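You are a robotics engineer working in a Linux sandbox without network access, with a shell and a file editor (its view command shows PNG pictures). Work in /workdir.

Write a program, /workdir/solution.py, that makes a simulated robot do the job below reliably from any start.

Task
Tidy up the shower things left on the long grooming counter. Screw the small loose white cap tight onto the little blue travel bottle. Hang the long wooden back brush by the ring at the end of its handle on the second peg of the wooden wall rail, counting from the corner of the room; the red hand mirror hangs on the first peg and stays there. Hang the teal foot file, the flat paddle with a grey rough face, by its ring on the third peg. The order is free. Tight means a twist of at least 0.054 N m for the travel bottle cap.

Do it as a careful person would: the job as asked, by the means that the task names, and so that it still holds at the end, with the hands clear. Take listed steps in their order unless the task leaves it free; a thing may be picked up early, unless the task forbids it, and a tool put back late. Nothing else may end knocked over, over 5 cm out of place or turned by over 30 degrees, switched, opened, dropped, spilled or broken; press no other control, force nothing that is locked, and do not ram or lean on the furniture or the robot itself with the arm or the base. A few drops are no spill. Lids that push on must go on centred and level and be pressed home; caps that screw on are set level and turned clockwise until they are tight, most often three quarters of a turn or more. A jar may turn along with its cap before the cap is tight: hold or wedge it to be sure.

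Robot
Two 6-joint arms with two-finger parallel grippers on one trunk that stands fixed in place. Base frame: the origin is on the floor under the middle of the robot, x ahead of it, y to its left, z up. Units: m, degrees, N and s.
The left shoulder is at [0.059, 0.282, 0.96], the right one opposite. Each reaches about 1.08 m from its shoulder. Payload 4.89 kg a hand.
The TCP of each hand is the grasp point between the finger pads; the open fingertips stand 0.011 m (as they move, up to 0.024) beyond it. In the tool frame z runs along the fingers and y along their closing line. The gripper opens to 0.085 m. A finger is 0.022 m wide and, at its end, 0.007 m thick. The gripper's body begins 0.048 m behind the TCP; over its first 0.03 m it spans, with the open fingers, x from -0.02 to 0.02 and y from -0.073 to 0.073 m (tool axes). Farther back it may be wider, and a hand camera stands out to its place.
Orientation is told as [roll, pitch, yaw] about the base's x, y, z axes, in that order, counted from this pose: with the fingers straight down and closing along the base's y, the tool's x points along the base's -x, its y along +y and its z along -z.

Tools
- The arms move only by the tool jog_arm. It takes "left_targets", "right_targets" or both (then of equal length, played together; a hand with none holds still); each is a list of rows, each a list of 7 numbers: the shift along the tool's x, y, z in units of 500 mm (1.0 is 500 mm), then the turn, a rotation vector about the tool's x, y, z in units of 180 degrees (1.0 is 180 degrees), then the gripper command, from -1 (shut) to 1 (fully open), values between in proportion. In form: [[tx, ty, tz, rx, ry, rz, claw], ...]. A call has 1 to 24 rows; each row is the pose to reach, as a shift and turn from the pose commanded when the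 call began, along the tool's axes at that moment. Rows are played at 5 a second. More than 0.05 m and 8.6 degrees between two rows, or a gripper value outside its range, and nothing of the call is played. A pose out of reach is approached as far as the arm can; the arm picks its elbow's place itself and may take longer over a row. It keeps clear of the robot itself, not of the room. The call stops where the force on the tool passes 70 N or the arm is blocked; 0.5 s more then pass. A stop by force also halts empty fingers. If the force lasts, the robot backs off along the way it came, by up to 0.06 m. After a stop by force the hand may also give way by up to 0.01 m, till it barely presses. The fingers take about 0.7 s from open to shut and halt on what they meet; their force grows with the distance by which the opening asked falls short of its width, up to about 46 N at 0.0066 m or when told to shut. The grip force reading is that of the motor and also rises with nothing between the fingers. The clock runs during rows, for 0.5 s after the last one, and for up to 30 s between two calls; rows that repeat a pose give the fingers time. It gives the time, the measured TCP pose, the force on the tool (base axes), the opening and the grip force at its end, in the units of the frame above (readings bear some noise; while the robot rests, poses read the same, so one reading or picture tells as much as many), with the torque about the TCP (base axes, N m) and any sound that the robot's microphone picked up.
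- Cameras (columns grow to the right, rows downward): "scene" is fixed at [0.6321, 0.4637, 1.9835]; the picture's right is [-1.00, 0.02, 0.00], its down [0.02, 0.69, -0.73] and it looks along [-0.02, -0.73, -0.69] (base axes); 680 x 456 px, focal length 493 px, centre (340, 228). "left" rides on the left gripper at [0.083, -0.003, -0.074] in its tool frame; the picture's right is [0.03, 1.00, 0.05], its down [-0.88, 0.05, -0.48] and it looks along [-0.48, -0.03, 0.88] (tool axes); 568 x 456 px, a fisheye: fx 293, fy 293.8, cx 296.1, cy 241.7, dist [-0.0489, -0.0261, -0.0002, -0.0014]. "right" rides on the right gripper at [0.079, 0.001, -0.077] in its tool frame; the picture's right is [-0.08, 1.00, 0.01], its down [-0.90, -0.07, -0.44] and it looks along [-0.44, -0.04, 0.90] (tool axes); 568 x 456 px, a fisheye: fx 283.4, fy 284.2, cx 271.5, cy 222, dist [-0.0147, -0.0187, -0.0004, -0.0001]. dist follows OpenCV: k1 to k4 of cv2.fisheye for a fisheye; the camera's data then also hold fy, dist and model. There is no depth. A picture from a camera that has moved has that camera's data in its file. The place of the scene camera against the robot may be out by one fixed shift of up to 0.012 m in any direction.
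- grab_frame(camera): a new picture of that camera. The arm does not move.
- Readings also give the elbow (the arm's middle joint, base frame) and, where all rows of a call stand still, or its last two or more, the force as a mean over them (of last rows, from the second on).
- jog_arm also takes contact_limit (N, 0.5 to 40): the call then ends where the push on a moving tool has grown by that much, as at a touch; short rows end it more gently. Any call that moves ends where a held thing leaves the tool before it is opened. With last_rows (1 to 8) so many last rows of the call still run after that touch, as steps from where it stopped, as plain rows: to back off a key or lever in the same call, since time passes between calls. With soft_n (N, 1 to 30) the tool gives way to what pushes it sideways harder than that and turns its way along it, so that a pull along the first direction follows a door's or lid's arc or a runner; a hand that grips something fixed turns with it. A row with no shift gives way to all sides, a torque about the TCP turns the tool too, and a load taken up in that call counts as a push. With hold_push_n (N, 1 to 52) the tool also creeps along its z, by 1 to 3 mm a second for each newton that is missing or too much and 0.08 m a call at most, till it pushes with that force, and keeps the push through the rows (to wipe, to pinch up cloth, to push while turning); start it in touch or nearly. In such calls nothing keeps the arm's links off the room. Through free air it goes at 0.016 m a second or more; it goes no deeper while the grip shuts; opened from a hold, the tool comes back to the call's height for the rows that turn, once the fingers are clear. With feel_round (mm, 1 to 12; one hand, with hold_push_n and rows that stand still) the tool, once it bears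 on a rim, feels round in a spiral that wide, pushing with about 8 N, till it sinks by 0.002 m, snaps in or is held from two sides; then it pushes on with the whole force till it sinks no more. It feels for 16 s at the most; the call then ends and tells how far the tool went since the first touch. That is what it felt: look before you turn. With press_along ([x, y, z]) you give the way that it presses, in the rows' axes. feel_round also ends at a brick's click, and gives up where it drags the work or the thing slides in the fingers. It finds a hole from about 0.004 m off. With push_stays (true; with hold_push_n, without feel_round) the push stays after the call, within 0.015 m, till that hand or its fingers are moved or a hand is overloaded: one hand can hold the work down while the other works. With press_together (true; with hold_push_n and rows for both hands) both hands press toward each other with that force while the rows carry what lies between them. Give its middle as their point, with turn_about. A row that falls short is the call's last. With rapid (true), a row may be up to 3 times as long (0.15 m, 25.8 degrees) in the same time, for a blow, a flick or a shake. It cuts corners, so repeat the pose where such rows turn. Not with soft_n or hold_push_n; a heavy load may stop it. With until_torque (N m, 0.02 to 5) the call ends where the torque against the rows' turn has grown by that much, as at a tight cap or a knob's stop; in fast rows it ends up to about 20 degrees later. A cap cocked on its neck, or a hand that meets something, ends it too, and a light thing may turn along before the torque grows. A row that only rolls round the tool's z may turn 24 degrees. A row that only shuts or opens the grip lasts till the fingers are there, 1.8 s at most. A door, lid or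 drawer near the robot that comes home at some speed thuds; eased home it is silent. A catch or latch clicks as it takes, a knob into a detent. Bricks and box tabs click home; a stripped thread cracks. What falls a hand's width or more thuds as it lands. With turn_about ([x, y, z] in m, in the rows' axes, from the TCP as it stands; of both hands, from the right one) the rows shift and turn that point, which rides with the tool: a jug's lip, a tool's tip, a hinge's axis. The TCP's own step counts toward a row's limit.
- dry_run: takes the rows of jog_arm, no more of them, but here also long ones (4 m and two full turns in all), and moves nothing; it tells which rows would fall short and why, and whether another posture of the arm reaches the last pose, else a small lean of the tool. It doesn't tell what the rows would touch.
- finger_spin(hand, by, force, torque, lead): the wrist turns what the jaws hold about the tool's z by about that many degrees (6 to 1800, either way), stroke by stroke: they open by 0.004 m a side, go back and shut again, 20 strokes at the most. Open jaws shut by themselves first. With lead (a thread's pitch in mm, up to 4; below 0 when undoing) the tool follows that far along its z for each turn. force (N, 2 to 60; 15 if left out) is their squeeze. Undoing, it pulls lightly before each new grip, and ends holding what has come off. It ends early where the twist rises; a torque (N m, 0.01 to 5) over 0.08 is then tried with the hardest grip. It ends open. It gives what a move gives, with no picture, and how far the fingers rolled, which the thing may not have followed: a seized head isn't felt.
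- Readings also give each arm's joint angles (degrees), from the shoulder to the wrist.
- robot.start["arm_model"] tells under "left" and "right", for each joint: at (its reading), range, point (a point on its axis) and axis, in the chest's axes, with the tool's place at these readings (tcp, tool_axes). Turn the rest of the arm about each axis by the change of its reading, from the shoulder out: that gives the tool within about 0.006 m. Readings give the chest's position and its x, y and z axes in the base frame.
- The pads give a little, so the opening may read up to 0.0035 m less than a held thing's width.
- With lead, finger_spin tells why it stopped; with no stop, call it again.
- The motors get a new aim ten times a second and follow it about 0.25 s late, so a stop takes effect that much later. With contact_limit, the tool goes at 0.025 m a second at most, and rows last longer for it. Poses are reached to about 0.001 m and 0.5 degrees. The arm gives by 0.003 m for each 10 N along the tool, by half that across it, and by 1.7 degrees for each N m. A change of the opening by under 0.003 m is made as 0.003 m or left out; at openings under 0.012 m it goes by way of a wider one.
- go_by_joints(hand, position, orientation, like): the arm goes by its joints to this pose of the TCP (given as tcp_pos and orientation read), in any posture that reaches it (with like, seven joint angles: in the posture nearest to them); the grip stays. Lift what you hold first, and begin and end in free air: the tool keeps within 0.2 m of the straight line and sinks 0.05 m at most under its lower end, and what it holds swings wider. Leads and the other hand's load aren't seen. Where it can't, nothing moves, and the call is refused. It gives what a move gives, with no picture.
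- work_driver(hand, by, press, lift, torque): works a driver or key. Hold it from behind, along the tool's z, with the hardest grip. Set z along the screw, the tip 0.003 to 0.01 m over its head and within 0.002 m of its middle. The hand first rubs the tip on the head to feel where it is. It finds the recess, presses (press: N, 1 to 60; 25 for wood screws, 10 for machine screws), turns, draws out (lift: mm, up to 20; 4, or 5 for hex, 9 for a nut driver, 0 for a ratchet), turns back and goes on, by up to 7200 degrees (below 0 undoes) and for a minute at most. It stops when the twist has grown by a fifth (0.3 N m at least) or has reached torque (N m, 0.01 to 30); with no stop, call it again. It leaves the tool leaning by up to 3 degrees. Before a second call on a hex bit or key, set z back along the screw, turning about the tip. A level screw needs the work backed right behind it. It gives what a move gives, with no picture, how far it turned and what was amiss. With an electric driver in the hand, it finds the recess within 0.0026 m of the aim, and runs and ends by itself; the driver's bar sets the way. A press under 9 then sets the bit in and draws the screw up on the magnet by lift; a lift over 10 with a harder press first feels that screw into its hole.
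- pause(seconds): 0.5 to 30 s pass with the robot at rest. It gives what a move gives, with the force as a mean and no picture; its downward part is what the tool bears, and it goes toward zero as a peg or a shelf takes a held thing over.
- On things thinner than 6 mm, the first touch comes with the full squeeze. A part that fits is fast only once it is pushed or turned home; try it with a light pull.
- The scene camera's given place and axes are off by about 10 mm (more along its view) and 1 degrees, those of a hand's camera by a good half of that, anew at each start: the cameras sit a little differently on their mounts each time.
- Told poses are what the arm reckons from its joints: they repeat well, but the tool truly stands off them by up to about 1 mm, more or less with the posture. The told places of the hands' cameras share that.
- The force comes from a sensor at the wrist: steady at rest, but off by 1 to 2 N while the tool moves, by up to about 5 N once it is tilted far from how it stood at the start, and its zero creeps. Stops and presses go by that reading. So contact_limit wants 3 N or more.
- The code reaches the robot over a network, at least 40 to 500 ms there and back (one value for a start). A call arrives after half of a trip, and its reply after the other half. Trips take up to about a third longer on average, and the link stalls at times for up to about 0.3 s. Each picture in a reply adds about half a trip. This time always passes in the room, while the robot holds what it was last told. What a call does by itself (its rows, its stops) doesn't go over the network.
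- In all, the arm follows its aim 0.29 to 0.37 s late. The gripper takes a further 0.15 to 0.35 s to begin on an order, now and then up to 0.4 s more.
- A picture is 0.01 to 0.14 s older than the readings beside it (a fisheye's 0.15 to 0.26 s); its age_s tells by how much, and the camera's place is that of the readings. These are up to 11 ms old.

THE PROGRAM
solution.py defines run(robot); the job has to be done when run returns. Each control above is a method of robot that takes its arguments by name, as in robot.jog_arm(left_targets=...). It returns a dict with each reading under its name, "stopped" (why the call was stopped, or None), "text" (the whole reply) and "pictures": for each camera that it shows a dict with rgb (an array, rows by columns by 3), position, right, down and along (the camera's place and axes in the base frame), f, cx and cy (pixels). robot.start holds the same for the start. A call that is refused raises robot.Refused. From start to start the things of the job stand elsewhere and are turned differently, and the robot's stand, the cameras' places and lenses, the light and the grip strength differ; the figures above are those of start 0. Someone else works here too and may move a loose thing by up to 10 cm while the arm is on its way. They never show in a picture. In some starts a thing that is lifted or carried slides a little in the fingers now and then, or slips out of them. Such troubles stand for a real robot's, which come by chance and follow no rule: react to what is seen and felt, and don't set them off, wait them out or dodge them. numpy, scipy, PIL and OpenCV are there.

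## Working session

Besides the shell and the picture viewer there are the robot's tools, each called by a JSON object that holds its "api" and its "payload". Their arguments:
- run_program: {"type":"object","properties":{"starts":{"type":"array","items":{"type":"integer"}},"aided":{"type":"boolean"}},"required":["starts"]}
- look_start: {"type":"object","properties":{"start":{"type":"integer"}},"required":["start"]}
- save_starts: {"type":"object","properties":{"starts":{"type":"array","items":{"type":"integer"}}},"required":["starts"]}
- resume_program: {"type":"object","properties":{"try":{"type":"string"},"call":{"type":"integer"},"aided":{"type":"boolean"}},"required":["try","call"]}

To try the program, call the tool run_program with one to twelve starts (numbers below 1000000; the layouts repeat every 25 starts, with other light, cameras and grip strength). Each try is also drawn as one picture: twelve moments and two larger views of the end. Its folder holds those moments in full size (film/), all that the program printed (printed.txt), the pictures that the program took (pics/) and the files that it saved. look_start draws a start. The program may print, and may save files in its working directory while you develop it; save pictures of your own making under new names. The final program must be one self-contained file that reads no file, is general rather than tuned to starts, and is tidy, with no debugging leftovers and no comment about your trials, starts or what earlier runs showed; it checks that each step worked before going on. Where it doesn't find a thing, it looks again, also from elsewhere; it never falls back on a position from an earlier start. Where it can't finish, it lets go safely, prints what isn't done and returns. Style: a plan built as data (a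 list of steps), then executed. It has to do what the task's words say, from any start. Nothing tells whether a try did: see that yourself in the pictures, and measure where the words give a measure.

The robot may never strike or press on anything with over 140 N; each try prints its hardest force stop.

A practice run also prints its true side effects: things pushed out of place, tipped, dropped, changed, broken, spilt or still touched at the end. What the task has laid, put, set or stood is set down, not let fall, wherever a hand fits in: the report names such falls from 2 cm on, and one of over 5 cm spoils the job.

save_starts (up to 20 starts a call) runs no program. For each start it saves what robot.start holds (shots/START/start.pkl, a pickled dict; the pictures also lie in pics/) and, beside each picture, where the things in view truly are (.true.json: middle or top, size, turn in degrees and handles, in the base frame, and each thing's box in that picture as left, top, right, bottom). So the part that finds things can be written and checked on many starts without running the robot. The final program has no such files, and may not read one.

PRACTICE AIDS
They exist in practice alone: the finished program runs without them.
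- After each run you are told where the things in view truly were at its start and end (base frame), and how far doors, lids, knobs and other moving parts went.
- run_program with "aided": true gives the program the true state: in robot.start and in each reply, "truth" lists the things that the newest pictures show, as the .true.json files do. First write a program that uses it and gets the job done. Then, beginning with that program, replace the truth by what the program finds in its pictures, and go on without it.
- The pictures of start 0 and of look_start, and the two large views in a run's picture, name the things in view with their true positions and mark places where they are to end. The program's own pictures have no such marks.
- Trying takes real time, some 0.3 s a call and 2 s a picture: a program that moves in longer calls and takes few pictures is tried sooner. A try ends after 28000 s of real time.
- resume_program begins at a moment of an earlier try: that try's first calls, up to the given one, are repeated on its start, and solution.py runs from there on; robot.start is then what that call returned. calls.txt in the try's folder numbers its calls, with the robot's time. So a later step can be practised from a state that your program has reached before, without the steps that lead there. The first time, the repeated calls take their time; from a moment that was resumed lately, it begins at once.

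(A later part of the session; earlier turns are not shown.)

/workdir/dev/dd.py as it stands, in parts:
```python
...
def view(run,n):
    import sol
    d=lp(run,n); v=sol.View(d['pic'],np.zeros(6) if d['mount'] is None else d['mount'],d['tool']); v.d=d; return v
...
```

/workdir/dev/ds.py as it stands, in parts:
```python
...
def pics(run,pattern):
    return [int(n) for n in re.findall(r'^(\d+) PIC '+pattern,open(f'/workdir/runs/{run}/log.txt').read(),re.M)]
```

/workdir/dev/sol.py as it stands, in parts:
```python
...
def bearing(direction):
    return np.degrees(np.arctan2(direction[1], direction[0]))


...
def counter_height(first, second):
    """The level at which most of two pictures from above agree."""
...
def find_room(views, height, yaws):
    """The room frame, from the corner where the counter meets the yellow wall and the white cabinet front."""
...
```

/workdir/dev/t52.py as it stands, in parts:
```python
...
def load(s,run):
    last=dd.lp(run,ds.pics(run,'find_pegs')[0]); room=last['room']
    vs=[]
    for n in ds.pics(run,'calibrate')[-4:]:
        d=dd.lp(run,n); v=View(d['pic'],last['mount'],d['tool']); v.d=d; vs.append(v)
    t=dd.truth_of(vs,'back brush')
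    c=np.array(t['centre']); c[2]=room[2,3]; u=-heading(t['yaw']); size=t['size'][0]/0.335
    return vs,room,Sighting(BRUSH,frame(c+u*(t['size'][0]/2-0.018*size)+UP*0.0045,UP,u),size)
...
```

```bash
cd /workdir/dev; sed -n 1,420p p6_job.py
```

```text
HOVER = 0.125
CARRY = 0.145
DRAG = 0.13
LEANING_GRIP = 0.03, 16
RING_DEPTH = 0.031
ATTITUDES = list(itertools.product(np.arange(0, 46, 1.5), range(0, 29, 4), range(-8, 41, 4)))
ROLL_STOP = -165
PITCH = 0.0027
TIGHT = 0.054
ASIDES = (0.0, 0.0, 0.0), (0.02, 0.02, 0.01), (-0.01, 0.03, 0.03), (0.02, -0.01, 0.02), (-0.02, 0.0, 0.04)
SURVEYS = {
    "front": (((0.03, 0.28, 0.30), 180, 0, -20), ((0.14, 0.58, 0.30), 90, 0, -15),
              ((0.0, 0.60, 0.32), 190, 0, 12), ((0.12, 0.32, 0.30), 270, 15, 15)),
    "back": (((0.10, 0.40, 0.26), -45, 50), ((0.10, 0.20, 0.30), -70, 36), ((0.22, 0.19, 0.24), -55, 38),
             ((0.33, 0.22, 0.30), -75, 32), ((0.28, 0.42, 0.30), -60, 42), ((0.2, 0.62, 0.30), 0, 30)),
}


def looking_down(eye, yaw, lean=0, side=0):
    axes = turn(UP, yaw) @ turn(Y, -lean) @ turn(X, side + 180)
    return pose(eye - axes @ EYE, axes)


def looking_at_wall(eye, yaw, tilt):
    axes = turn(UP, yaw) @ turn(X, tilt) @ frame(eye, -Y, UP)[:3, :3] @ turn(UP, 20)
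    return pose(eye - axes @ EYE, axes)


def above(point, height, yaw):
    return frame(point + UP * height, -UP, heading(yaw))


def clear_of(tool, bottle):
    """Whether a hand that is down at the counter has room beside the bottle, if one was sighted."""
    if bottle is None:
        return True
    x, y, z = carry(np.linalg.inv(tool), np.linspace(bottle.point, bottle.point + UP * BOTTLE_HEIGHT, 5)).T
    return np.all((np.abs(y) > 0.066) | np.where(z > -0.07, np.abs(x) > 0.036, np.abs(x - 0.022) > 0.095))


def clear_of_wall(tool, room):
    """Whether the half-open fingers' tips and knuckles have room beside the rail's wall."""
    outermost = [(0, side * y, z) for side in (1, -1) for y, z in ((0.022, FINGERTIPS), (0.058, -0.05))]
    return carry(np.linalg.inv(room) @ tool, outermost)[:, 1].min() > 0


def on_corner(tool, height):
    """A leaning hand, raised or lowered till its fingertips' lower corner is at the height."""
    return shifted(tool, UP * (height - carry(tool, [(-0.011, 0, FINGERTIPS), (0.011, 0, FINGERTIPS)])[:, 2].min()))


def ring_on(peg, depth, yaw, tilt, slant):
    """The pose of a ring at a depth behind the peg's ball, turned so that the arm can hold it there."""
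    return peg @ pose(-Y * depth, turn(Y, slant) @ turn(UP, yaw) @ turn(X, tilt)) @ frame((0, 0, 0), Y, UP)


def threading_way(peg, attitude):
    """A ring's poses before the peg's ball, just past it and on the shaft."""
    over_ball = ring_on(peg, 0, *attitude)
    return [over_ball @ pose(UP * 0.03), over_ball @ pose(-UP * 0.003), ring_on(peg, RING_DEPTH, *attitude)]


@dataclass
class Load:
    """A thing in the right hand: its pose in the tool's axes, and the tool's pose and width when it was taken."""
    held: Sighting
    taken_at: np.ndarray
    width: float

    @property
    def ends(self):
        return carry(self.held.place, [(0, 0, 0), (-self.held.shape.length, 0, 0)])


class Job:
    """What is known of the room so far, and the steps that can be done in it."""

    def __init__(self, robot):
        self.robot, self.readings = robot, dict(robot.start)
        self.right, self.left = Arm(robot, self.readings, "right"), Arm(robot, self.readings, "left")
        self.room = self.calibration = self.pegs = self.load = self.bottle_home = self.bottle = self.left_rest = None
        self.overview, self.first_pictures, self.retry, self.peg_is_far = {}, [], 0, False
        self.moved, self.unhung, self.blocked = set(), {BRUSH.name, FILE.name}, []

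    def in_turn(self, *choices):
        """The choices, with another one first at each new try of a step."""
        return np.roll(choices, -self.retry, axis=0)

    # Looking

    def rest(self, seconds=0.5):
        self.readings.update(self.robot.pause(seconds=seconds))

    def look(self):
        self.rest()
        picture = self.robot.grab_frame(camera="right")["pictures"]["right"]
        return View(picture, self.calibration.mount if self.calibration else np.zeros(6), self.right.tool)

    def look_from(self, tool):
        """A picture from the pose, or from as much nearer to the counter's clear middle as the hand needs."""
        inward = (self.hub(0)[:3, 3] - tool[:3, 3]) * (1, 1, 0)
        for share in np.linspace(0, 1, 21):
            near = self.right.within_reach(shifted(tool, inward * share))
            if self.right.has_room(near, self.room):
                break
        self.travel(near)
        return self.look()

    def survey(self, part="front"):
        """Pictures of a part of the counter; they are kept till something is moved or goes amiss."""
        if part not in self.overview:
            self.right.opening = 0.085
            self.overview[part] = [self.look_from(self.room @ looking_down(eye + self.in_turn(*ASIDES)[0], *angles))
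                                   for eye, *angles in SURVEYS[part]]
        return self.overview[part]

    def seek(self, shape):
        """A thing's sighting, or None; a long one that may have fallen is also sought by what has changed."""
        found = find_on_counter(self.survey(), shape.name, self.room)
        if shape.length and shape.name in self.moved and self.first_pictures and not (found and found.support > 0.8):
            views = [self.look_from(view.tool) for view in self.first_pictures]
            self.overview["back"] = views[len(SURVEYS["front"]):]
            found = find_fallen(views, self.first_pictures, shape, self.room) or found
        return found or find_on_counter(self.survey("back"), shape.name, self.room)

    def find(self, shape):
        found = self.seek(shape)
        if found is None:
            raise Setback(f"the {shape.name} is not to be seen")
        return found

    def find_again(self, thing, view):
        found = find_on_counter([view], thing.shape.name, self.room, thing)
        if found is None:
            raise Setback(f"the {thing.shape.name} is not where it was")
        return found

    def follow(self, thing, hover):
        """Looks at a thing from the pose that hover gives for it, till it is where it was last seen."""
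        if not self.load:
            self.right.opening = thing.shape.opening
        for _ in range(3):
            last, thing = thing, self.find_again(thing, self.look_from(hover(thing)))
            if np.all(np.less(gap(last.place, thing.place), (0.012, 5))):
                return thing
        raise Setback(f"the {thing.shape.name} does not stay in its place")

    def confirm(self, thing):
        """A last look, from close by, at a thing that is about to be taken."""
        found = fit([self.look()], thing, (0.003, 0.003, 0, 0, 0, not thing.shape.round, 0.02), (10, 4, 2))
        if found.support < 0.35 or gap(found.place, thing.place)[0] > 0.006:
            raise Setback(f"the {thing.shape.name} is not where it was")

    def bare_spot(self, near, radius, suits, length=0.0):
        """The nearest point that suits and has so much room round it, or nearly, over a length along the counter."""
        points, free = bare_spots(self.survey(), self.room)
        free = ndimage.minimum_filter1d(free, 1 + int(length / np.linalg.norm(points[1, 0] - points[0, 0])), axis=0)
        points, free = points[free > 0.4 * radius], free[free > 0.4 * radius]
        for spot in points[np.argsort(np.linalg.norm(points - near, axis=1) + 100 * np.maximum(radius - free, 0))]:
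            if suits(spot):
                return spot
        raise Setback("there is no bare place on the counter")

    def handy_spot(self, bottle):
        """A bare place away from the bottle and well within reach."""
        def suits(spot):
            beyond = self.over(spot + self.room[:3, 0] * 0.03, FINGERTIPS, 0)
            return np.linalg.norm(spot - bottle.point) > 0.13 and self.has_room(beyond)

        return self.bare_spot(self.hub(0)[:3, 3], 0.055, suits)

    # Moving

    def hub(self, yaw, height=0.2):
        """A pose over the clear middle of the counter's front; a long load is centred there."""
        middle = -self.load.ends[:, 0].mean() if self.load else 0
        return self.room @ above(np.array([0.12, 0.45, 0.0]) + heading(yaw) * middle, height, yaw)

    def over(self, point, height, roll):
        """The right hand's pose, fingers down over a point, with its last joint at the given angle."""
        swing = np.degrees(np.arcsin(self.right.chain.offset / np.linalg.norm((point - self.right.shoulder)[:2])))
        return above(point, height, bearing(point - self.right.shoulder) - swing - roll + 180)

    def has_room(self, *tools):
        return all(self.right.has_room(tool, self.room, self.unhung) for tool in tools) and self.right.reaches(*tools)

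    def travel(self, goal, arm=None):
        """Swings a hand through free air to a pose, or as near to it as the arm reaches."""
        arm = arm or self.right
        goal, load = arm.within_reach(goal), self.load.ends if arm is self.right and self.load else ()
        yaw = bearing(arm.tool[:3, 1] @ self.room[:3, :3]) + 90
        for stop in [self.left_rest] if arm is self.left else [self.hub(yaw), self.hub(-90, 0.24), self.hub(-90, 0.3)]:
            if not arm.way_is_clear(goal, self.room, load):
                self._swing(arm, arm.within_reach(stop), load)
        self._swing(arm, goal, load)

    def _swing(self, arm, goal, load):
        if not arm.way_is_clear(goal, self.room, load):
            raise Setback(f"the {arm.side} arm has no clear way")
        arm.swing(arm.posture(goal), 0.025 if self.load else 0.04)

    def glide(self, by, **options):
        """Shifts the right hand as straight as its reach allows."""
        way = [self.right.tool]
        for step in line(way[0], shifted(way[0], by), 0.012):
            way.append(self.right.within_reach(pose(step[:3, 3], way[-1][:3, :3])))
        return self.right.play(way[1:], **options)

    def rise(self, height):
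        missing = self.room[2, 3] + height - self.right.tool[2, 3]
        if missing > 0.005:
            self.glide(UP * missing)

    def draw_back(self):
        self.right.move(self.right.within_reach(self.right.tool @ pose(-UP * 0.1)), 0.011)

    def take(self, thing, grasp, in_view=True):
        """Comes down on a thing, and checks that the fingers shut on its width."""
        self.right.opening = thing.shape.opening
        self.travel(shifted(grasp, UP * 0.1))
        self.right.move(self.right.within_reach(shifted(grasp, UP * 0.05)), 0.02)
        if in_view:
            self.confirm(thing)
        if self.right.move(grasp, 0.004, contact_limit=5) and gap(self.right.tool, grasp)[0] > 0.0045:
            raise Setback(f"the fingers met something beside the {thing.shape.name}")
        self.right.grip(thing.squeeze)
        if abs(self.right.read("width") - thing.shape.width) > 0.005:
            raise Setback(f"the fingers missed the {thing.shape.name}")
        held = np.linalg.inv(self.right.tool) @ thing.place
        slope = np.degrees(np.arctan2(held[2, 0], held[0, 0]))
        held = pose(held[:3, 3] * (1, 0, 1), turn(Y, -slope) @ turn(X, 180))
        self.load, self.overview = Load(replace(thing, place=held), grasp, self.right.read("width")), {}
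        self.moved.add(thing.shape.name)

    def check_load(self):
        if abs(self.right.read("width") - self.load.width) > 0.002:
            raise Setback(f"the {self.load.held.shape.name} has slipped")

    def set_down(self, at):
        """Lowers the load till the counter bears it, with the tool near the given pose, and lets go."""
        self.right.move(shifted(at, UP * 0.016), 0.005, contact_limit=5)
        self.right.move(shifted(at, -UP * 0.002), 0.002, contact_limit=3)
        self.let_go()
        self.rise(CARRY)

    def let_go(self):
        self.load = None
        self.right.grip(max(self.right.read("width") + 0.016, 0.036))

    def recover(self):
        """Lets go of everything safely and brings the hands into free air."""
        tool, self.overview = np.linalg.inv(self.room) @ self.right.tool, {}
        if self.load and self.right.read("width") < self.right.opening + 0.0015 or not self.load:
            self.let_go()
        elif self.bottle and self.right.move(shifted(self.right.tool, UP * 0.012), 0.0008, contact_limit=5):
            self.let_go()
        if tool[1, 3] < 0.16 and tool[2, 3] > 0.25:
            self.draw_back()
        if not self.load or self.load.held.shape.name != BOTTLE.name:
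            self.rise(CARRY)
        self.release_bottle()
        if self.load:
            if self.load.held.shape.name != BOTTLE.name:
                self.travel(shifted(self.load.taken_at, UP * 0.1))
            self.set_down(self.load.taken_at)

    # Getting to know the room

    def park_left(self):
        """Turns the left wrist over, so that the hand can come in level, and leaves it out of the way."""
        self.left.opening = 0.05
        if self.left.joints[4] > 0:
            self.left.swing(np.array([-30, -20, 95, 75, 90, 0]))
            self.left.swing(np.array([-30, -20, 95, -5, 25, 0]))
        self.left.change_posture(np.array([-30, -20, 95, -25, -25, 0]))
        self.left_rest = self.left.tool

    def find_counter(self):
        views = [self.look()]
        tool = self.right.tool
        self.right.move(shifted(tool, (0, 0.15, 0) if tool[1, 3] < -0.17 else (0.04, -0.17, -0.02)))
        views.append(self.look())
        self.room = find_room(views, counter_height(*views), np.arange(-60, 61, 1.5))

    def calibrate(self):
        calibration = Calibration(self.room)
        for view in self.survey():
            calibration.add(view)
        calibration.solve()
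        self.calibration, self.room[2, 3] = calibration, calibration.height

    def feel_height(self, spot):
        self.right.move(self.over(spot, FINGERTIPS + 0.035, 0), 0.02)
        if (not self.right.move(self.over(spot, FINGERTIPS + 0.008, 0), 0.004, contact_limit=4)
                and not self.right.move(self.over(spot, FINGERTIPS - 0.012, 0), 0.001, contact_limit=3)):
            raise Setback("the counter was not felt")
        height = self.right.tool[2, 3] - FINGERTIPS
        self.rise(FINGERTIPS + 0.035)
        return height

    def touch_counter(self):
        """Feels the counter's height at two places with the shut fingertips, which also settles the camera's place."""
        spot = self.handy_spot(self.find_bottle())
        self.right.opening = 0.0
        view = self.look_from(self.over(spot, CARRY, 0))
        heights = [self.feel_height(spot + self.room[:3, 0] * by) for by in (0.025, -0.025)]
        height = np.mean(heights)
        self.rise(CARRY)
        if np.ptp(heights) > 0.002 or abs(height - self.room[2, 3]) > 0.01:
            raise Setback("the counter was felt at another height than it was seen")
        self.calibration.height, self.calibration.doubt, self.room[2, 3] = height, 0.0001, height
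        self.calibration.add(view)
        self.calibration.solve()

    def picture_counter(self):
        self.first_pictures = [view for part in SURVEYS for view in self.survey(part)]

    def find_pegs(self):
        self.right.opening, aside = 0.03, self.in_turn(*ASIDES)[0]
        views = [self.look_from(self.room @ looking_at_wall(aside + (0.0, 0.33, 0.52), 56, 10))]
        rail = find_rail(views[0], self.room)
        for offset, yaw, tilt in (((-0.155, 0.2, 0.06), 45, 15), ((0.0, 0.21, 0.02), 40, 5)):
            views.append(self.look_from(self.room @ looking_at_wall(rail + offset + aside / 2, yaw, tilt)))
        self.pegs = find_pegs(views, self.room, rail)

    # Long things

    def handle_grasp(self, thing, bottle):
        """For a long thing that lies in the open, a grasp to hang it by, down to the counter; else None.

        For a far peg the hand takes it farther from the ring and leans, so that the ring stands out ahead.
        """
        farther, lean = LEANING_GRIP if self.peg_is_far else (0, 0)
        from_ring = min(thing.shape.grasp + farther, thing.shape.neck - 0.026)
        inward, _, height = carry(np.linalg.inv(self.room) @ thing.place, -X * from_ring)
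        if inward > 0.265 or height > 0.018 or np.any(np.abs(thing.place[2, :2]) > (0.12, 0.7)):
            return None
        for twist, more in itertools.product((0, 5, -5), (0, -0.01, 0.012, -0.02)):
            tips = above(carry(thing.place, -X * (from_ring + more)), 0, bearing(thing.place[:3, 0]))
            grasp = on_corner(tips @ pose(axes=turn(X, twist) @ turn(Y, lean)) @ pose(-UP * FINGERTIPS),
                              self.room[2, 3] + 0.0003 * (1 + abs(twist)))
            if clear_of(grasp, bottle) and self.has_room(grasp, shifted(grasp, UP * 0.035)):
                return grasp
        return None

    def cross_grasp(self, place, from_ring, twist, lean, half):
        """A grasp across a handle, as deep as the counter allows, and how far it reaches past the handle's middle."""
        along = place[:3, 0]
        tips = frame(carry(place, -X * from_ring), along * along[2] - UP, along)
        tips = tips @ pose(axes=turn(X, twist) @ turn(UP, half) @ turn(Y, lean))
        corners = carry(tips, list(itertools.product((-0.011, 0.011), (-0.025, 0.025), [0])))
        depth = min((self.room[2, 3] + 0.0015 - corners[:, 2].min()) / tips[2, 2], 0.007)
        return tips @ pose(UP * (depth - FINGERTIPS)), depth + 0.011 * abs(np.tan(np.radians(lean)))

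    def any_hold(self, thing, bottle):
        """The arguments of the most upright cross grasp that has room, and bare counter under its fingers; or None."""
        points, free = bare_spots(self.survey() + self.survey("back"), self.room)
        roll = np.degrees(np.arctan(thing.place[2, 1] / thing.place[2, 2]))

        def crowding(from_ring):
            across = unit(np.cross(UP, thing.place[:3, 0])) * 0.022
            feet = carry(thing.place, -X * from_ring) + np.array([across, -across])
            return sum(max(0.016 - free[peak_of(-np.linalg.norm(points - foot, axis=2))], 0) for foot in feet)

        def cost(hold):
            from_ring, twist, lean, _ = hold
            return places[from_ring] + abs(twist) + 0.4 * abs(lean) + abs((roll - twist + 45) % 90 - 45)

        places = {from_ring: 2500 * crowding(from_ring) - 100 * from_ring
                  for from_ring in np.arange(thing.shape.neck - 0.016, 0.03, -0.012)
                  if all(np.linalg.norm(carry(thing.place, -X * from_ring) - point) > 0.007 for point in self.blocked)}
        for hold in sorted(itertools.product(places, range(-45, 46, 5), range(-36, 49, 12), (0, 180)), key=cost):
            grasp, depth = self.cross_grasp(thing.place, *hold)
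            if (depth > 0.0005 and clear_of(grasp, bottle) and clear_of_wall(grasp, self.room)
                    and self.has_room(grasp, shifted(grasp, UP * 0.1))):
                return hold
        return None

    def tipped_over(self, tool, place, bottle):
        """For a long thing held by its faces, the pose tipped so that it comes to lie flat at the place."""
        tipped = [place @ pose((0, 0.012 * side, 0.016), turn(X, 38 * side)) @ np.linalg.inv(place) @ tool
                  for side in (1, -1)]
        return max(tipped, key=lambda to: (self.has_room(to, shifted(to, UP * 0.1)), clear_of(to, bottle),
                                           to[:3, 2] @ self.room[:3, 0]))

    def bring_into_the_open(self, thing, bottle):
        """Takes a long thing wherever its handle can be reached and lays it along the bare front of the counter."""
        def laid_at(spot):
            along = self.room[:3, 1] * np.sign(thing.place[:3, 0] @ self.room[:3, 1])
            ring = spot + along * thing.shape.length / 2 + UP * HANDLE_THICKNESS / 2
            return replace(thing, place=frame(ring, UP, along))

        hold = self.any_hold(thing, bottle)
        if hold is None:
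            self.drag_by_head(thing, bottle)
            return
        from_ring, _, lean, half = hold
        grasp = self.cross_grasp(thing.place, *hold)[0]
        laid = laid_at(self.bare_spot(self.hub(0)[:3, 3], 0.032, length=thing.shape.length,
                                      suits=lambda spot: self.handle_grasp(laid_at(spot), None) is not None))
        to = self.cross_grasp(laid.place, from_ring, 0, lean, half)[0]
        if abs(grasp[:3, 1] @ thing.place[:3, 2]) > 0.7:
            thing = replace(thing, shape=replace(thing.shape, width=HANDLE_THICKNESS))
            to = self.tipped_over(to, laid.place, bottle)
        self.blocked.append(carry(thing.place, -X * from_ring))
        self.take(thing, grasp, in_view=False)
        self.blocked.clear()
        self.rise(CARRY)
        middle = carry(self.right.tool, self.load.ends).mean(axis=0)
        if self.glide(carry(self.room, (0.14, 0.42, 0.15)) - middle, contact_limit=6):
            raise Setback(f"the {thing.shape.name} met something on its way")
        self.travel(shifted(to, UP * 0.13))
        self.set_down(self.right.within_reach(to))

    def drag_way(self, thing, head, toward):
        """A pull toward a bearing; where the counter's edge allows, more head first, so that the handle sweeps less."""
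        ahead = -heading(bearing(thing.place[:3, 0])) * (thing.place[:3, 0] @ self.room[:3, 0] > 0)
        for share in (2.5, 1.5, 0.7):
            pull = unit(heading(toward) + ahead * share) * DRAG
            if pull @ heading(toward) > 0.4 * DRAG and carry(np.linalg.inv(self.room), head + pull)[0] > 0.07:
```

```bash
cd /workdir/dev; sed -n 420,820p p6_job.py
```

```text
            if pull @ heading(toward) > 0.4 * DRAG and carry(np.linalg.inv(self.room), head + pull)[0] > 0.07:
                return pull
        return heading(toward) * DRAG

    def drag_by_head(self, thing, bottle):
        """Presses the shut fingertips on a long thing's head and draws it toward the clear middle of the counter."""
        self.blocked.clear()
        head = carry(thing.place, -X * (thing.shape.length - 0.04)) + UP * 0.012
        toward = bearing(self.hub(0)[:3, 3] - head)
        pull = self.drag_way(thing, head, toward)
        for lean, aside in itertools.product(range(14, 55, 5), (0, 15, -15, 30, -30)):
            press = frame(head, turn(heading(toward + aside + 90), lean) @ -UP, UP) @ pose(-UP * FINGERTIPS)
            if self.has_room(*(shifted(press, by) for by in (UP * 0.05, -UP * 0.005, pull))):
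                break
        else:
            raise Setback(f"the {thing.shape.name} cannot be reached")
        if not all(clear_of(tool, bottle) for tool in line(press, shifted(press, pull))):
            self.clear_bottle_from(head, 0.42)
        self.right.opening, self.overview = 0.0, {}
        self.travel(shifted(press, UP * 0.11 + pull / 2))
        self.right.move(shifted(press, UP * 0.04), 0.02)
        if not self.right.move(shifted(press, -UP * 0.01), 0.003, contact_limit=3):
            raise Setback(f"the {thing.shape.name} was not felt")
        down = -self.right.tool[2, :3]
        self.right.move(shifted(self.right.tool, pull), 0.006, hold_push_n=4, press_along=down.tolist())
        self.rise(CARRY)

    def pick_by_handle(self, shape):
        def hover(sighting):
            return above(carry(sighting.place, -X * (shape.grasp + 0.02)), HOVER, bearing(sighting.place[:3, 0]))

        for _ in range(5):
            thing, bottle = self.find(shape), find_on_counter(self.survey(), BOTTLE.name, self.room)
            if self.handle_grasp(thing, None) is not None:
                thing = self.follow(thing, hover)
                again = bottle and find_on_counter([self.look()], BOTTLE.name, self.room, bottle)
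                bottle = again if again and again.shape.round else bottle
            grasp = self.handle_grasp(thing, bottle)
            if grasp is not None:
                self.take(thing, grasp)
                self.rise(CARRY)
                return
            if self.handle_grasp(thing, None) is not None:
                self.clear_bottle_from(hover(thing)[:3, 3])
            self.bring_into_the_open(thing, bottle)
        raise Setback(f"the {shape.name} cannot be reached")

    # Hanging

    def measure_ring(self):
        """Finds anew how the ring lies in the hand, since it may have slid or sagged."""
        view, held = self.look(), self.load.held
        self.check_load()
        found = find_in_hand(view, held)
        if found.support < 0.7:
            raise Setback(f"the ring of the {held.shape.name} is not to be seen in the hand")
        held.place = np.linalg.inv(view.tool) @ found.place

    def holding_at(self, places):
        return places @ np.linalg.inv(self.load.held.place)

    def can_hold_at(self, places, held):
        """Whether the arm can hold a ring at the poses; for a far peg, the wrist is rolled the other way round."""
        tools = places @ np.linalg.inv(held)
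        return self.right.reaches(*tools) and (self.right.posture(tools[0])[5] > 0) == self.peg_is_far

    def threading_attitude(self, peg, held, askew=43):
        """How a held ring is turned for threading: as square and upright as the arm can hold it; or None."""
        attitudes = sorted((attitude for attitude in ATTITUDES if np.hypot(*attitude[:2]) < askew),
                           key=lambda a: np.hypot(*a[:2]) ** 2 / 40 + 0.4 * abs(a[1] - 8) + 0.5 * abs(a[2]))
        return next((attitude for attitude in attitudes if self.can_hold_at(threading_way(peg, attitude), held)), None)

    def choose_grip(self, shape, peg):
        self.peg_is_far = False
        square = pose((shape.grasp, 0, FINGERTIPS - HANDLE_THICKNESS / 2), turn(X, 180))
        self.peg_is_far = self.threading_attitude(peg, square, 39) is None

    def way_onto(self, peg):
        attitude = self.threading_attitude(peg, self.load.held.place)
        if attitude is None:
            raise Setback("the peg is out of reach")
        return threading_way(peg, attitude)

    def righting_way(self, peg, home):
        """Poses of a ring on the peg's shaft that bring its handle as near to the plumb as the arm can."""
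        attitudes = sorted(ATTITUDES, key=lambda a: 0.3 * a[0] + 0.5 * abs(a[1] - 8) + abs(a[2]))
        ends = (ring_on(peg, RING_DEPTH, *attitude) for attitude in attitudes)
        ways = (line(home, end, angle=2.5) for end in ends if self.can_hold_at([end], self.load.held.place))
        return next((way for way in ways if self.can_hold_at(way, self.load.held.place)), [home])

    def thread(self, peg):
        """Passes the ring over the peg and lowers it; tells whether the peg bears it, and backs out if not."""
        self.measure_ring()
        before, past, home = self.way_onto(peg)
        way = self.holding_at([before, *line(before, past, 0.003), *line(past, home, 0.004)])
        self.right.move(way[0], 0.015)
        self.right.play(way[1:], contact_limit=6)
        reached = np.argmin([gap(self.right.tool, tool)[0] for tool in way])
        if -carry(np.linalg.inv(peg) @ self.right.tool, self.load.held.point)[1] > RING_DEPTH / 2:
            self.right.play(self.holding_at(self.righting_way(peg, home)), contact_limit=6)
            level = self.right.tool
            if self.right.move(shifted(level, -UP * 0.016), 0.0015, contact_limit=3):
                return True
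            self.right.move(level, 0.004)
        self.right.play(way[reached::-1])
        return False

    def look_at_rail(self, peg):
        return self.look_from(peg @ looking_at_wall(np.array([-0.12, 0.16, 0.02]), 40, 10))

    def bring_to(self, peg):
        """Turns the load round and upright over the counter's clear front, and brings its ring before the peg."""
        level = pose(axes=turn(Y, LEANING_GRIP[1] * self.peg_is_far))
        self.travel(self.hub(180, 0.16) @ level)
        self.travel(self.hub(90 if self.peg_is_far else -90) @ level)
        self.measure_ring()
        before = self.holding_at(self.way_onto(peg)[0])
        inward = carry(np.linalg.inv(self.room) @ before, self.load.ends)[:, 0].mean()
        self.travel(shifted(before, self.room[:3, :3] @ (0.12 - inward, 0.09, 0)))
        self.right.move(before, 0.03)

    def hang(self, shape, number):
        peg = self.pegs[number]
        if shape.name not in self.unhung and any(hangs_on(self.look_at_rail(peg), peg) for _ in range(2)):
            return
        self.unhung.add(shape.name)
        self.choose_grip(shape, peg)
        self.pick_by_handle(shape)
        self.bring_to(peg)
        if not any(self.thread(peg @ pose(0.003 * nudge)) for nudge in (0 * X, 0 * X, X, -X, UP, -UP)):
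            raise Setback(f"the {shape.name} did not go onto its peg")
        self.unhung.remove(shape.name)
        self.let_go()
        self.rest()
        self.draw_back()
        if not any(hangs_on(self.look(), peg) for _ in range(3)):
            raise Setback(f"the {shape.name} is not to be seen on its peg")

    # Small things

    def grasps_from_above(self, thing, lean=0):
        """The grasps of a small thing, down to the counter, that have room at this lean."""
        if thing.shape.round:
            rolls = sorted(range(-135, 91, 15), key=lambda roll: abs(roll - self.right.joints[5]))
            pads = [self.over(thing.point, 0, roll) for roll in rolls]
        else:
            pads = [above(thing.point, 0, yaw) for yaw in bearing(thing.place[:3, 0]) + self.in_turn(180, 0)]
        tools = pads @ pose(axes=turn(Y, lean)) @ pose(-UP * (FINGERTIPS - 0.003))
        return list(filter(self.has_room, (on_corner(tool, thing.point[2] + 0.002) for tool in tools)))

    def pick_from_above(self, thing, bottle):
        grasps = next(filter(None, (self.grasps_from_above(thing, lean) for lean in (0, 15, -15, 30, -30))), None)
        if not grasps:
            raise Setback(f"the {thing.shape.name} cannot be reached")
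        grasp = next((grasp for grasp in grasps if clear_of(grasp, bottle)), None)
        if grasp is None:
            self.clear_bottle_from(thing.point)
        self.take(thing, grasp)
        self.rise(CARRY)
        self.check_load()

    def lay_at(self, thing, spot, bottle, yaw=0):
        """Moves a small thing to the spot, turning it about the vertical."""
        self.pick_from_above(thing, bottle)
        to = pose(spot, turn(UP, yaw)) @ shifted(self.load.taken_at, -thing.point)
        self.travel(shifted(to, UP * 0.1))
        self.set_down(self.right.within_reach(to))

    def tipping_way(self, shape, spot, toward, bottle):
        """The hand's poses before and after it tips a thing on the spot toward a direction; None without room."""
        swept = spot + np.outer(np.linspace(-0.18, 0.18, 13), toward)
        if (bottle and np.linalg.norm(swept - bottle.point, axis=1).min() < 0.09
                or carry(np.linalg.inv(self.room), swept)[:, 0].max() > 0.24):
            return None
        ahead, axis = toward * (0.0065 if shape.round else 0.0015), np.cross(UP, toward)
        edge = spot + toward * (BOTTLE_HEIGHT / 2 if shape is LYING_BOTTLE else 0)
        for camera_side, lean in self.in_turn((1, -53), (-1, -37)):
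            hand = frame(ahead + UP * (FINGERTIPS - 0.0025), -UP, toward * camera_side)
            before = on_corner(pose(spot, turn(axis, lean)) @ hand, spot[2] + 0.0015)
            tipped = pose(spot - toward * shape.width / 2, turn(axis, 90)) @ shifted(before, -edge)
            after = max(tipped, on_corner(tipped, spot[2] + 0.0035), key=lambda tool: tool[2, 3])
            way = [before] + line(before, after)
            if all(self.has_room(tool, last, shifted(tool, UP * 0.1)) for last, tool in zip([before] + way, way)):
                return before, after
        return None

    def tip(self, thing, toward, bottle=None):
        """Tips a thing by a quarter turn, a round one any way; where there is no room, lays it where there is."""
        def any_way(spot, directions):
            return next(((direction, way) for direction in directions
                         if (way := self.tipping_way(thing.shape, spot, direction, bottle))), None)

        here = any_way(thing.point, spokes(12) if thing.shape.round else [toward])
        if here:
            before, after = here[1]
            self.take(thing, before, in_view=thing.shape is not LYING_BOTTLE)
            self.right.move(shifted(before, UP * 0.02), 0.01)
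            self.right.move(shifted(after, UP * 0.02), angle=5)
            self.set_down(after)
        else:
            spot = self.bare_spot(self.hub(0)[:3, 3], 0.05, lambda point: any_way(point, spokes(12)))
            yaw = 0 if thing.shape.round else bearing(any_way(spot, spokes(12))[0]) - bearing(toward)
            self.lay_at(thing, spot, bottle, yaw)

    # Moving the bottle

    def find_bottle(self):
        """The bottle's sighting; its home is where it last stood before it was moved or fell."""
        bottle = self.find(BOTTLE)
        if bottle.shape is LYING_BOTTLE:
            self.moved.add(BOTTLE.name)
        if self.bottle_home is None or BOTTLE.name not in self.moved:
            self.bottle_home = bottle.point
        return bottle

    def upright_bottle(self):
        for _ in range(4):
            bottle = self.find_bottle()
            if bottle.shape is LYING_BOTTLE:
                bottle = self.follow(bottle, lambda seen: self.over(seen.point, CARRY, 0))
            if bottle.shape is not LYING_BOTTLE:
                return bottle
            self.tip(bottle, bottle.place[:3, 0])
        raise Setback("the bottle does not come to stand")

    def side_hold(self, spot):
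        """The left hand's pose round a bottle that stands at the spot."""
        along = unit(heading(bearing(spot - self.left.shoulder)) - UP * 0.325)
        return frame(spot + UP * 0.043 - along * 0.01, along, UP)

    def can_cap_at(self, spot):
        hold = self.side_hold(spot) @ pose(UP * 0.01)
        return self.left.reaches(hold) and self.right.reaches(self.over(spot, HOVER, 0))

    def carry_bottle(self, to):
        """Takes the bottle from above, carries it just clear of the counter and stands it at the spot."""
        bottle = self.follow(self.upright_bottle(), lambda seen: self.over(seen.point, CARRY, 0))
        way = (to - bottle.point) * (1, 1, 0)
        grasps = (self.over(bottle.point, 0.05, 0) @ pose(axes=turn(Y, -lean)) @ pose(-UP * 0.013)
                  for lean in range(0, 41, 4))
        grasp = next((grasp for grasp in grasps
                      if self.right.reaches(shifted(grasp, UP * 0.06), shifted(grasp, way + UP * 0.06))), None)
        if grasp is None:
            raise Setback("the bottle is out of reach")
        self.take(bottle, grasp)
        self.right.move(shifted(grasp, UP * 0.016), 0.006)
        if self.right.move(shifted(grasp, way + UP * 0.016), 0.005, contact_limit=5):
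            raise Setback("the bottle met something on its way")
        self.check_load()
        self.set_down(shifted(grasp, way))
        if self.find_again(replace(bottle, place=pose(to)), self.look()).shape is LYING_BOTTLE:
            raise Setback("the bottle has fallen over")

    def shift_bottle(self, suits):
        near = self.upright_bottle().point
        self.carry_bottle(self.bare_spot(near, 0.04, lambda spot: suits(spot) and self.can_cap_at(spot)))

    def clear_bottle_from(self, point, distance=0.11):
        self.shift_bottle(lambda spot: np.linalg.norm((spot - point)[:2]) > distance)
        raise Setback("the bottle had to be moved out of the way first")

    def bring_bottle_within_reach(self):
        if not self.can_cap_at(self.upright_bottle().point):
            self.shift_bottle(lambda spot: self.can_cap_at(spot + 0.02 * heading(bearing(spot))))

    def put_bottle_back(self):
        if BOTTLE.name in self.moved and np.linalg.norm(self.upright_bottle().point - self.bottle_home) > 0.02:
            self.carry_bottle(self.bottle_home)

    # Capping

    def inspect_cap(self, bottle):
        """Measures the cap from two opposite sides; gives its sighting and the way that its open end faces."""
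        cap = (self.seek(CAP) or bottle) if CAP.name in self.moved else self.find(CAP)
        if np.linalg.norm(cap.point - bottle.point) < 0.045:
            self.clear_bottle_from(cap.point)
        cap = self.follow(cap, lambda seen: self.over(seen.point, HOVER, self.in_turn(60, 90, 120)[0]))
        yaw = bearing((self.right.tool if cap.shape.round else cap.place)[:3, 0])
        away = 0 if cap.shape.round else self.in_turn(0.06, 0.025)[0]
        views = [self.look_from(above(cap.point, HOVER, yaw + half) @ pose(X * away)) for half in (0, 180)]
        cap = best_fit(views, [cap], (0.01, 0.01, 0.003, 0, 0, 0 if cap.shape.round else 8, 0.03))
        if cap.support < 0.42:
            raise Setback("the cap is not where it was")
        if cap.shape.round:
            mouth = UP if cap.shape is UPTURNED_CAP else -UP
        else:
            ends = [hollowness(view, cap.place @ frame(UP * CAP_RADIUS + end * CAP_HEIGHT / 2, end, UP))
                    for view, end in zip(views, (X, -X))]
            mouth = cap.place[:3, 0] * np.sign(ends[0] - ends[1])
        cap.place[2, 3] = self.room[2, 3]
        return cap, mouth

    def hold_bottle(self, bottle):
        """Puts the left hand round the bottle, with the right one watching from above."""
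        roll = self.in_turn(-130, -155, -105)[0]
        bottle = self.follow(bottle, lambda seen: self.over(seen.point, CARRY, roll) @ pose(-X * 0.01))
        if bottle.shape is LYING_BOTTLE or not self.can_cap_at(bottle.point):
            raise Setback("the bottle does not stand within reach")
        hold = self.side_hold(bottle.point)
        self.travel(shifted(hold, UP * 0.05) @ pose(-UP * 0.1), self.left)
        self.left.move(hold @ pose(-UP * 0.06), 0.02)
        self.confirm(bottle)
        if self.left.move(hold, 0.005, contact_limit=6):
            raise Setback("the left hand met something on its way to the bottle")
        self.left.grip(bottle.squeeze)
        view = self.look()
        view.open[:] = True
        held = fit([view], replace(bottle, shape=between_fingers(bottle.shape)), (0.003, 0.003, 0, 0, 0, 0, 0))
        if self.left.read("width") < self.left.opening + 0.0015 or held.support < 0.4:
            raise Setback("the left hand missed the bottle")
        self.bottle = held

    def release_bottle(self):
        self.bottle = None
        if self.left_rest is not None and gap(self.left.tool, self.left_rest)[0] > 0.02:
            self.left.grip(0.05)
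            self.left.move(self.left.tool @ pose(-UP * 0.07), 0.01)
            self.left.move(shifted(self.left.tool, UP * 0.08))
            self.left.swing(self.left.posture(self.left_rest))

    def on_neck(self, height, roll):
        return self.over(self.bottle.point, BOTTLE_HEIGHT * self.bottle.size + height, roll)

    def screw(self, degrees, angle, **options):
        return self.right.move(self.right.tool @ pose(UP * PITCH * degrees / 360, turn(UP, degrees)),
                               angle=angle, **options)

    def start_thread(self):
        """Feels the cap onto the neck and turns it; tells whether it then stands a light pull."""
        self.check_load()
        over = self.on_neck(0.036, ROLL_STOP) @ pose(-self.load.held.point * (1, 1, 0))
        self.right.move(over, 0.01)
        if not self.right.move(shifted(over, -UP * 0.026), 0.0011, contact_limit=3):
            raise Setback("the bottle's neck was not felt")
        self.right.play([self.right.tool] * 3, hold_push_n=6, feel_round=4)
        self.screw(110, 8, hold_push_n=6)
        low = self.right.tool
        engaged = self.right.move(shifted(low, UP * (over[2, 3] - low[2, 3])), 0.0008, contact_limit=5)
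        if engaged:
            self.bottle.place[:2, 3] = low[:2, 3]
        return engaged

    def put_cap_on(self, bottle):
        for _ in range(6):
            cap, mouth = self.inspect_cap(bottle)
            if mouth[2] > -0.5:
                self.tip(cap, mouth, bottle)
            elif not self.grasps_from_above(cap):
                self.lay_at(cap, self.handy_spot(bottle), bottle)
            else:
                break
        else:
            raise Setback("the cap does not come to stand on its mouth")
        self.pick_from_above(cap, bottle)
        self.hold_bottle(bottle)
        if not any(self.start_thread() for _ in range(3)):
            raise Setback("the cap did not take the thread")
        self.let_go()

    def twist(self):
        """The torque against clockwise turning, as a mean of some readings at rest."""
        readings = []
        for _ in range(3):
            self.rest()
            readings.append(self.right.read("moment")[2])
        return np.mean(readings)

    def tighten_cap(self):
        for _ in range(8):
            self.right.move(self.on_neck(0.016, ROLL_STOP), 0.005)
            self.right.grip(0.0)
            if abs(self.right.read("width") - 2 * CAP_RADIUS) > 0.004:
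                raise Setback("the cap is not on the bottle")
            idle = self.twist()
            if self.screw(46, 2, until_torque=0.1) or self.screw(46, 2, until_torque=0.1):
                for _ in range(12):
                    self.screw(1.5, 1.5)
                    if self.right.read("moment")[2] - idle > 2.5 * TIGHT and self.twist() - idle > 2 * TIGHT:
                        return
            self.right.grip(0.032)
        raise Setback("the cap did not get tight")

    def close_bottle(self):
        self.bring_bottle_within_reach()
        bottle = self.upright_bottle()
        if bottle.shape is CAPPED_BOTTLE:
            self.hold_bottle(bottle)
            self.right.move(self.on_neck(0.04, ROLL_STOP))
        else:
            self.put_cap_on(bottle)
        self.tighten_cap()
        self.let_go()
        self.rise(CARRY)
        bottle = replace(bottle, place=self.bottle.place)
        self.release_bottle()
        if self.find_again(bottle, self.look()).shape is not CAPPED_BOTTLE:
            raise Setback("the cap is not to be seen on the bottle")
```

```bash
cd /workdir/dev; cat ds.py dd.py; ls /workdir/runs | tr '\n' ' ' | cut -c1-3000; cat /workdir/runs/034_start65/log.txt | head -30
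```

```text
import glob,re,dd
def runs(since=20):
    out={}
    for f in sorted(glob.glob('/workdir/runs/0*_start*/log.txt')):
        r=f.split('/')[-2]
        if int(r[:3])>=since and 'PIC find_pegs' in open(f).read(): out[int(r.split('start')[1])]=r
    return dict(sorted(out.items()))
def pics(run,pattern):
    return [int(n) for n in re.findall(r'^(\d+) PIC '+pattern,open(f'/workdir/runs/{run}/log.txt').read(),re.M)]
import pickle,cv2,numpy as np
np.set_printoptions(precision=1,suppress=True,linewidth=220)
STARTS=[0,1,2,3,4,5,6,8,9,10,12,13]
def ld(s,n,run='013'): return pickle.load(open(f'/workdir/runs/{run}_start{s}/{n}.pkl','rb'))
def things(s):
    out={}
    for n in 'B1 B2 B3 B4 R1 R3 c0'.split(): out.update({t['name']:t for t in ld(s,n)['truth']})
    return out
def get(T,k): return next((v for n,v in T.items() if k in n),None)
def sheet(ims,cols,name='z',scale=1):
    ims=[np.clip(i,0,255).astype(np.uint8) for i in ims]; ims=[np.dstack([i]*3) if i.ndim==2 else i for i in ims]
    if scale!=1: ims=[cv2.resize(i,None,fx=scale,fy=scale,interpolation=cv2.INTER_CUBIC if scale>1 else cv2.INTER_AREA) for i in ims]
    h=max(i.shape[0] for i in ims); w=max(i.shape[1] for i in ims); ims=[np.pad(i,((0,h-i.shape[0]),(0,w-i.shape[1]),(0,0))) for i in ims]
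    while len(ims)%cols: ims.append(ims[0]*0)
    cv2.imwrite(f'/workdir/pics/{name}.png',np.vstack([np.hstack(ims[i:i+cols]) for i in range(0,len(ims),cols)])[...,::-1])
def views(s,names):
    import sol
    c=pickle.load(open('/workdir/dev/cal.pkl','rb'))[s]
    return [sol.View(ld(s,n)['pic'],c['mount2']) for n in names.split()]
def true_place(s,key):
    import sol
    t=get(things(s),key); c=np.array(t['centre']); c[2]=ld(s,'start')['room'][2,3]
    if 'brush' in key or 'file' in key:
        u=-sol.heading(t['yaw']); return sol.frame(c+u*(t['size'][0]/2-0.018)+sol.UP*0.0045,sol.UP,u)
    return sol.pose(c)
def overlay(v,shape,f,k=3,pad=12):
    import sol
    _,p,n=sol.traced(v,shape,f); lo=np.clip(p.min(0).astype(int)-pad,0,[560,450]); hi=np.maximum(p.max(0).astype(int)+pad,lo+5)
    im=cv2.resize(v.rgb[lo[1]:hi[1],lo[0]:hi[0]].astype(np.uint8),None,fx=k,fy=k,interpolation=cv2.INTER_CUBIC)
    for q in (p-lo+0.5)*k-0.5: cv2.circle(im,(int(round(q[0])),int(round(q[1]))),1,(255,0,0),-1)
    return im
def lp(run,n):
    import glob
    d=pickle.load(open(glob.glob(f'/workdir/runs/{run}/p{int(n):03d}.pkl')[0],'rb')); d['pic']['rgb']=cv2.imdecode(d['pic']['rgb'],1); return d
def view(run,n):
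    import sol
    d=lp(run,n); v=sol.View(d['pic'],np.zeros(6) if d['mount'] is None else d['mount'],d['tool']); v.d=d; return v
def shots(run,label):
    import re
    L=open(f'/workdir/runs/{run}/log.txt').read(); L=L[L.index('SHOTS '+label):]
    return [view(run,n) for n in re.findall(r'^(\d+) PIC',L,re.M)[:10]]
def truth_of(vs,key): return get({t['name']:t for v in vs for t in v.d['truth']},key)
002_start0 003_start0 004_start0 005_start0 006_start0 007_start0 008_start0 009_start0 010_start0 011_start0 012_start1 013_start0 013_start1 013_start10 013_start12 013_start13 013_start2 013_start3 013_start4 013_start5 013_start6 013_start8 013_start9 014_start0 015_start0 016_start0 017_start0 018_start0 018_start3 019_start1 019_start12 019_start2 019_start5 020_start10 020_start11 020_start13 020_start25 020_start3 020_start30 020_start37 020_start4 020_start6 020_start7 020_start8 020_start9 021_start10 021_start13 021_start8 022_start0 022_start1 022_start10 022_start11 022_start12 022_start2 022_start5 022_start6 022_start7 022_start8 022_start9 023_start26 023_start27 023_start28 023_start29 023_start31 023_start32 023_start33 023_start34 023_start35 023_start38 024_start0 024_start1 024_start10 024_start11 024_start12 024_start13 024_start2 024_start5 024_start6 024_start7 024_start8 024_start9 025_start0 025_start2 025_start26 025_start31 025_start35 025_start36 025_start37 025_start7 026_start1 026_start10 026_start13 026_start3 026_start4 026_start8 027_start10 027_start4 027_start50 027_start51 027_start52 027_start53 027_start55 027_start56 027_start57 027_start59 027_start62 027_start8 028_start51 028_start54 028_start58 028_start60 028_start61 028_start63 028_start75 028_start76 028_start77 028_start78 028_start80 028_start81 029_start100 029_start101 029_start54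 029_start79 029_start80 029_start82 029_start83 029_start84 029_start85 029_start86 029_start87 029_start88 030_start102 030_start103 030_start104 030_start105 030_start106 030_start107 030_start108 030_start109 030_start110 030_start111 030_start112 030_start113 031_start113 032_start14 032_start15 032_start16 032_start17 032_start18 032_start19 032_start20 032_start21 032_start22 032_start23 032_start24 033_start17 033_start39 033_start40 033_start41 033_start42 033_start43 033_start44 033_start45 033_start46 033_start47 033_start48 033_start49 034_start12 034_start15 034_start2 034_start23 034_start30 034_start33 034_start38 034_start40 034_start65 
1 3.4 park_left l  [415.7, 470.4, 1218.7] q6 0.3 F [-0.2, 0.1, 0.2] Mz 0.01 w 0.0504 0.1 
      TRUE oo bottle [797.0, -20.0, 899.0] (45.0, 0) in hand [-487.6, 215.4, 534.2]
      TRUE ack brush [913.0, -197.0, 871.0] (-88.0, 0) in hand [-603.9, 38.6, 562.2]
      TRUE foot file [821.0, -227.0, 863.0] (-100.0, 0) in hand [-512.0, 8.4, 570.2]
2 7.1 park_left l  [365.6, 189.2, 1344.1] q6 -0.4 F [2.1, 0.8, 3.1] Mz -0.33 w 0.0504 0.0 
3 9.1 park_left>change_posture l {'hand': 'left'} [511.6, 272.1, 1344.4] q6 0.0 F [3.9, -0.1, 2.9] Mz -0.33 w 0.0504 0.1 
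5 PIC find_counter
6 11.8 find_counter r  [309.1, -84.4, 1433.1] q6 34.9 F [0.0, -0.3, -0.5] Mz -0.01 w 0.0852 0.1 
8 PIC find_counter
   = counter_height 0.8500000000000001
!!!! calibrate the camera: the right arm has no clear way
9 16.3 recover>let_go>grip r  [309.0, -84.6, 1433.1] q6 34.8 F [-0.5, 0.1, -0.6] Mz 0.0 w 0.0852 0.2 
!!!! calibrate the camera: the right arm has no clear way
10 17.2 recover>let_go>grip r  [309.0, -84.6, 1433.1] q6 34.8 F [-0.3, 0.1, -0.4] Mz 0.0 w 0.0852 0.0 
!!!! calibrate the camera: the right arm has no clear way
11 18.1 recover>let_go>grip r  [309.0, -84.6, 1433.1] q6 34.8 F [-0.4, 0.0, -0.5] Mz 0.0 w 0.0852 0.1 
!!!! calibrate the camera: the right arm has no clear way
12 19.1 recover>let_go>grip r  [309.0, -84.6, 1433.1] q6 34.8 F [-0.3, 0.2, -0.5] Mz -0.01 w 0.0852 0.1 
!!!! calibrate the camera: the right arm has no clear way
13 20.0 recover>let_go>grip r  [309.0, -84.6, 1433.1] q6 34.8 F [-0.3, -0.1, -0.4] Mz 0.0 w 0.0852 0.1 
!!!! calibrate the camera: the right arm has no clear way
14 21.1 recover>let_go>grip r  [309.0, -84.6, 1433.1] q6 34.8 F [-0.2, 0.2, -0.5] Mz 0.0 w 0.0852 0.1 
!!!! calibrate the camera: the right arm has no clear way
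15 22.0 recover>let_go>grip r  [309.0, -84.6, 1433.1] q6 34.8 F [-0.4, 0.0, -0.4] Mz 0.0 w 0.0852 0.1 
!!!! calibrate the camera: the right arm has no clear way
16 22.9 recover>let_go>grip r  [309.0, -84.6, 1433.1] q6 34.8 F [-0.4, 0.4, -0.5] Mz -0.01 w 0.0852 0.1 
!!!! calibrate the camera: the right arm has no clear way
17 23.9 recover>let_go>grip r  [309.0, -84.6, 1433.1] q6 34.8 F [-0.4, 0.1, -0.5] Mz 0.0 w 0.0852 0.1 
!!!! calibrate the camera: the right arm has no clear way
18 24.8 recover>let_go>grip r  [309.0, -84.6, 1433.1] q6 34.8 F [-0.5, 0.0, -0.3] Mz 0.0 w 0.0852 0.1 
```

```bash
cd /workdir/dev; cat > t80.py <<'E'
import sol,dd,ds,pickle,numpy as np
from sol import *
rooms=pickle.load(open('rooms.pkl','rb'))
print(type(rooms), list(rooms)[:40] if isinstance(rooms,dict) else len(rooms))
for run in ('034_start15','034_start40','034_start65'):
    vs=[dd.view(run,n) for n in ds.pics(run,'find_counter')]
    h=counter_height(*vs); R=find_room(vs,h,np.arange(-60,61,1.5))
    print(run,h,R[:3,3]*1000,bearing(R[:3,0]),'base',np.linalg.inv(R)[:3,3]*1000)
E
python3 t80.py
```

```text
<class 'dict'> [0, 1, 2, 3, 4, 5, 6, 7, 8, 9, 10, 11, 12, 13, 14, 15, 16, 17, 18, 19, 20, 21, 22, 23, 24]
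034_start15 0.8600000000000001 [ 710.1 -521.1  860. ] 3.0000000000000004 base [-681.9  557.5 -860. ]
034_start40 0.8650000000000001 [ 720. -535.  865.] 3.0000000000000004 base [-691.   571.9 -865. ]
034_start65 0.8500000000000001 [  -64. -1101.   850.] -7.499999999999999 base [ -80.3 1099.9 -850. ]
```

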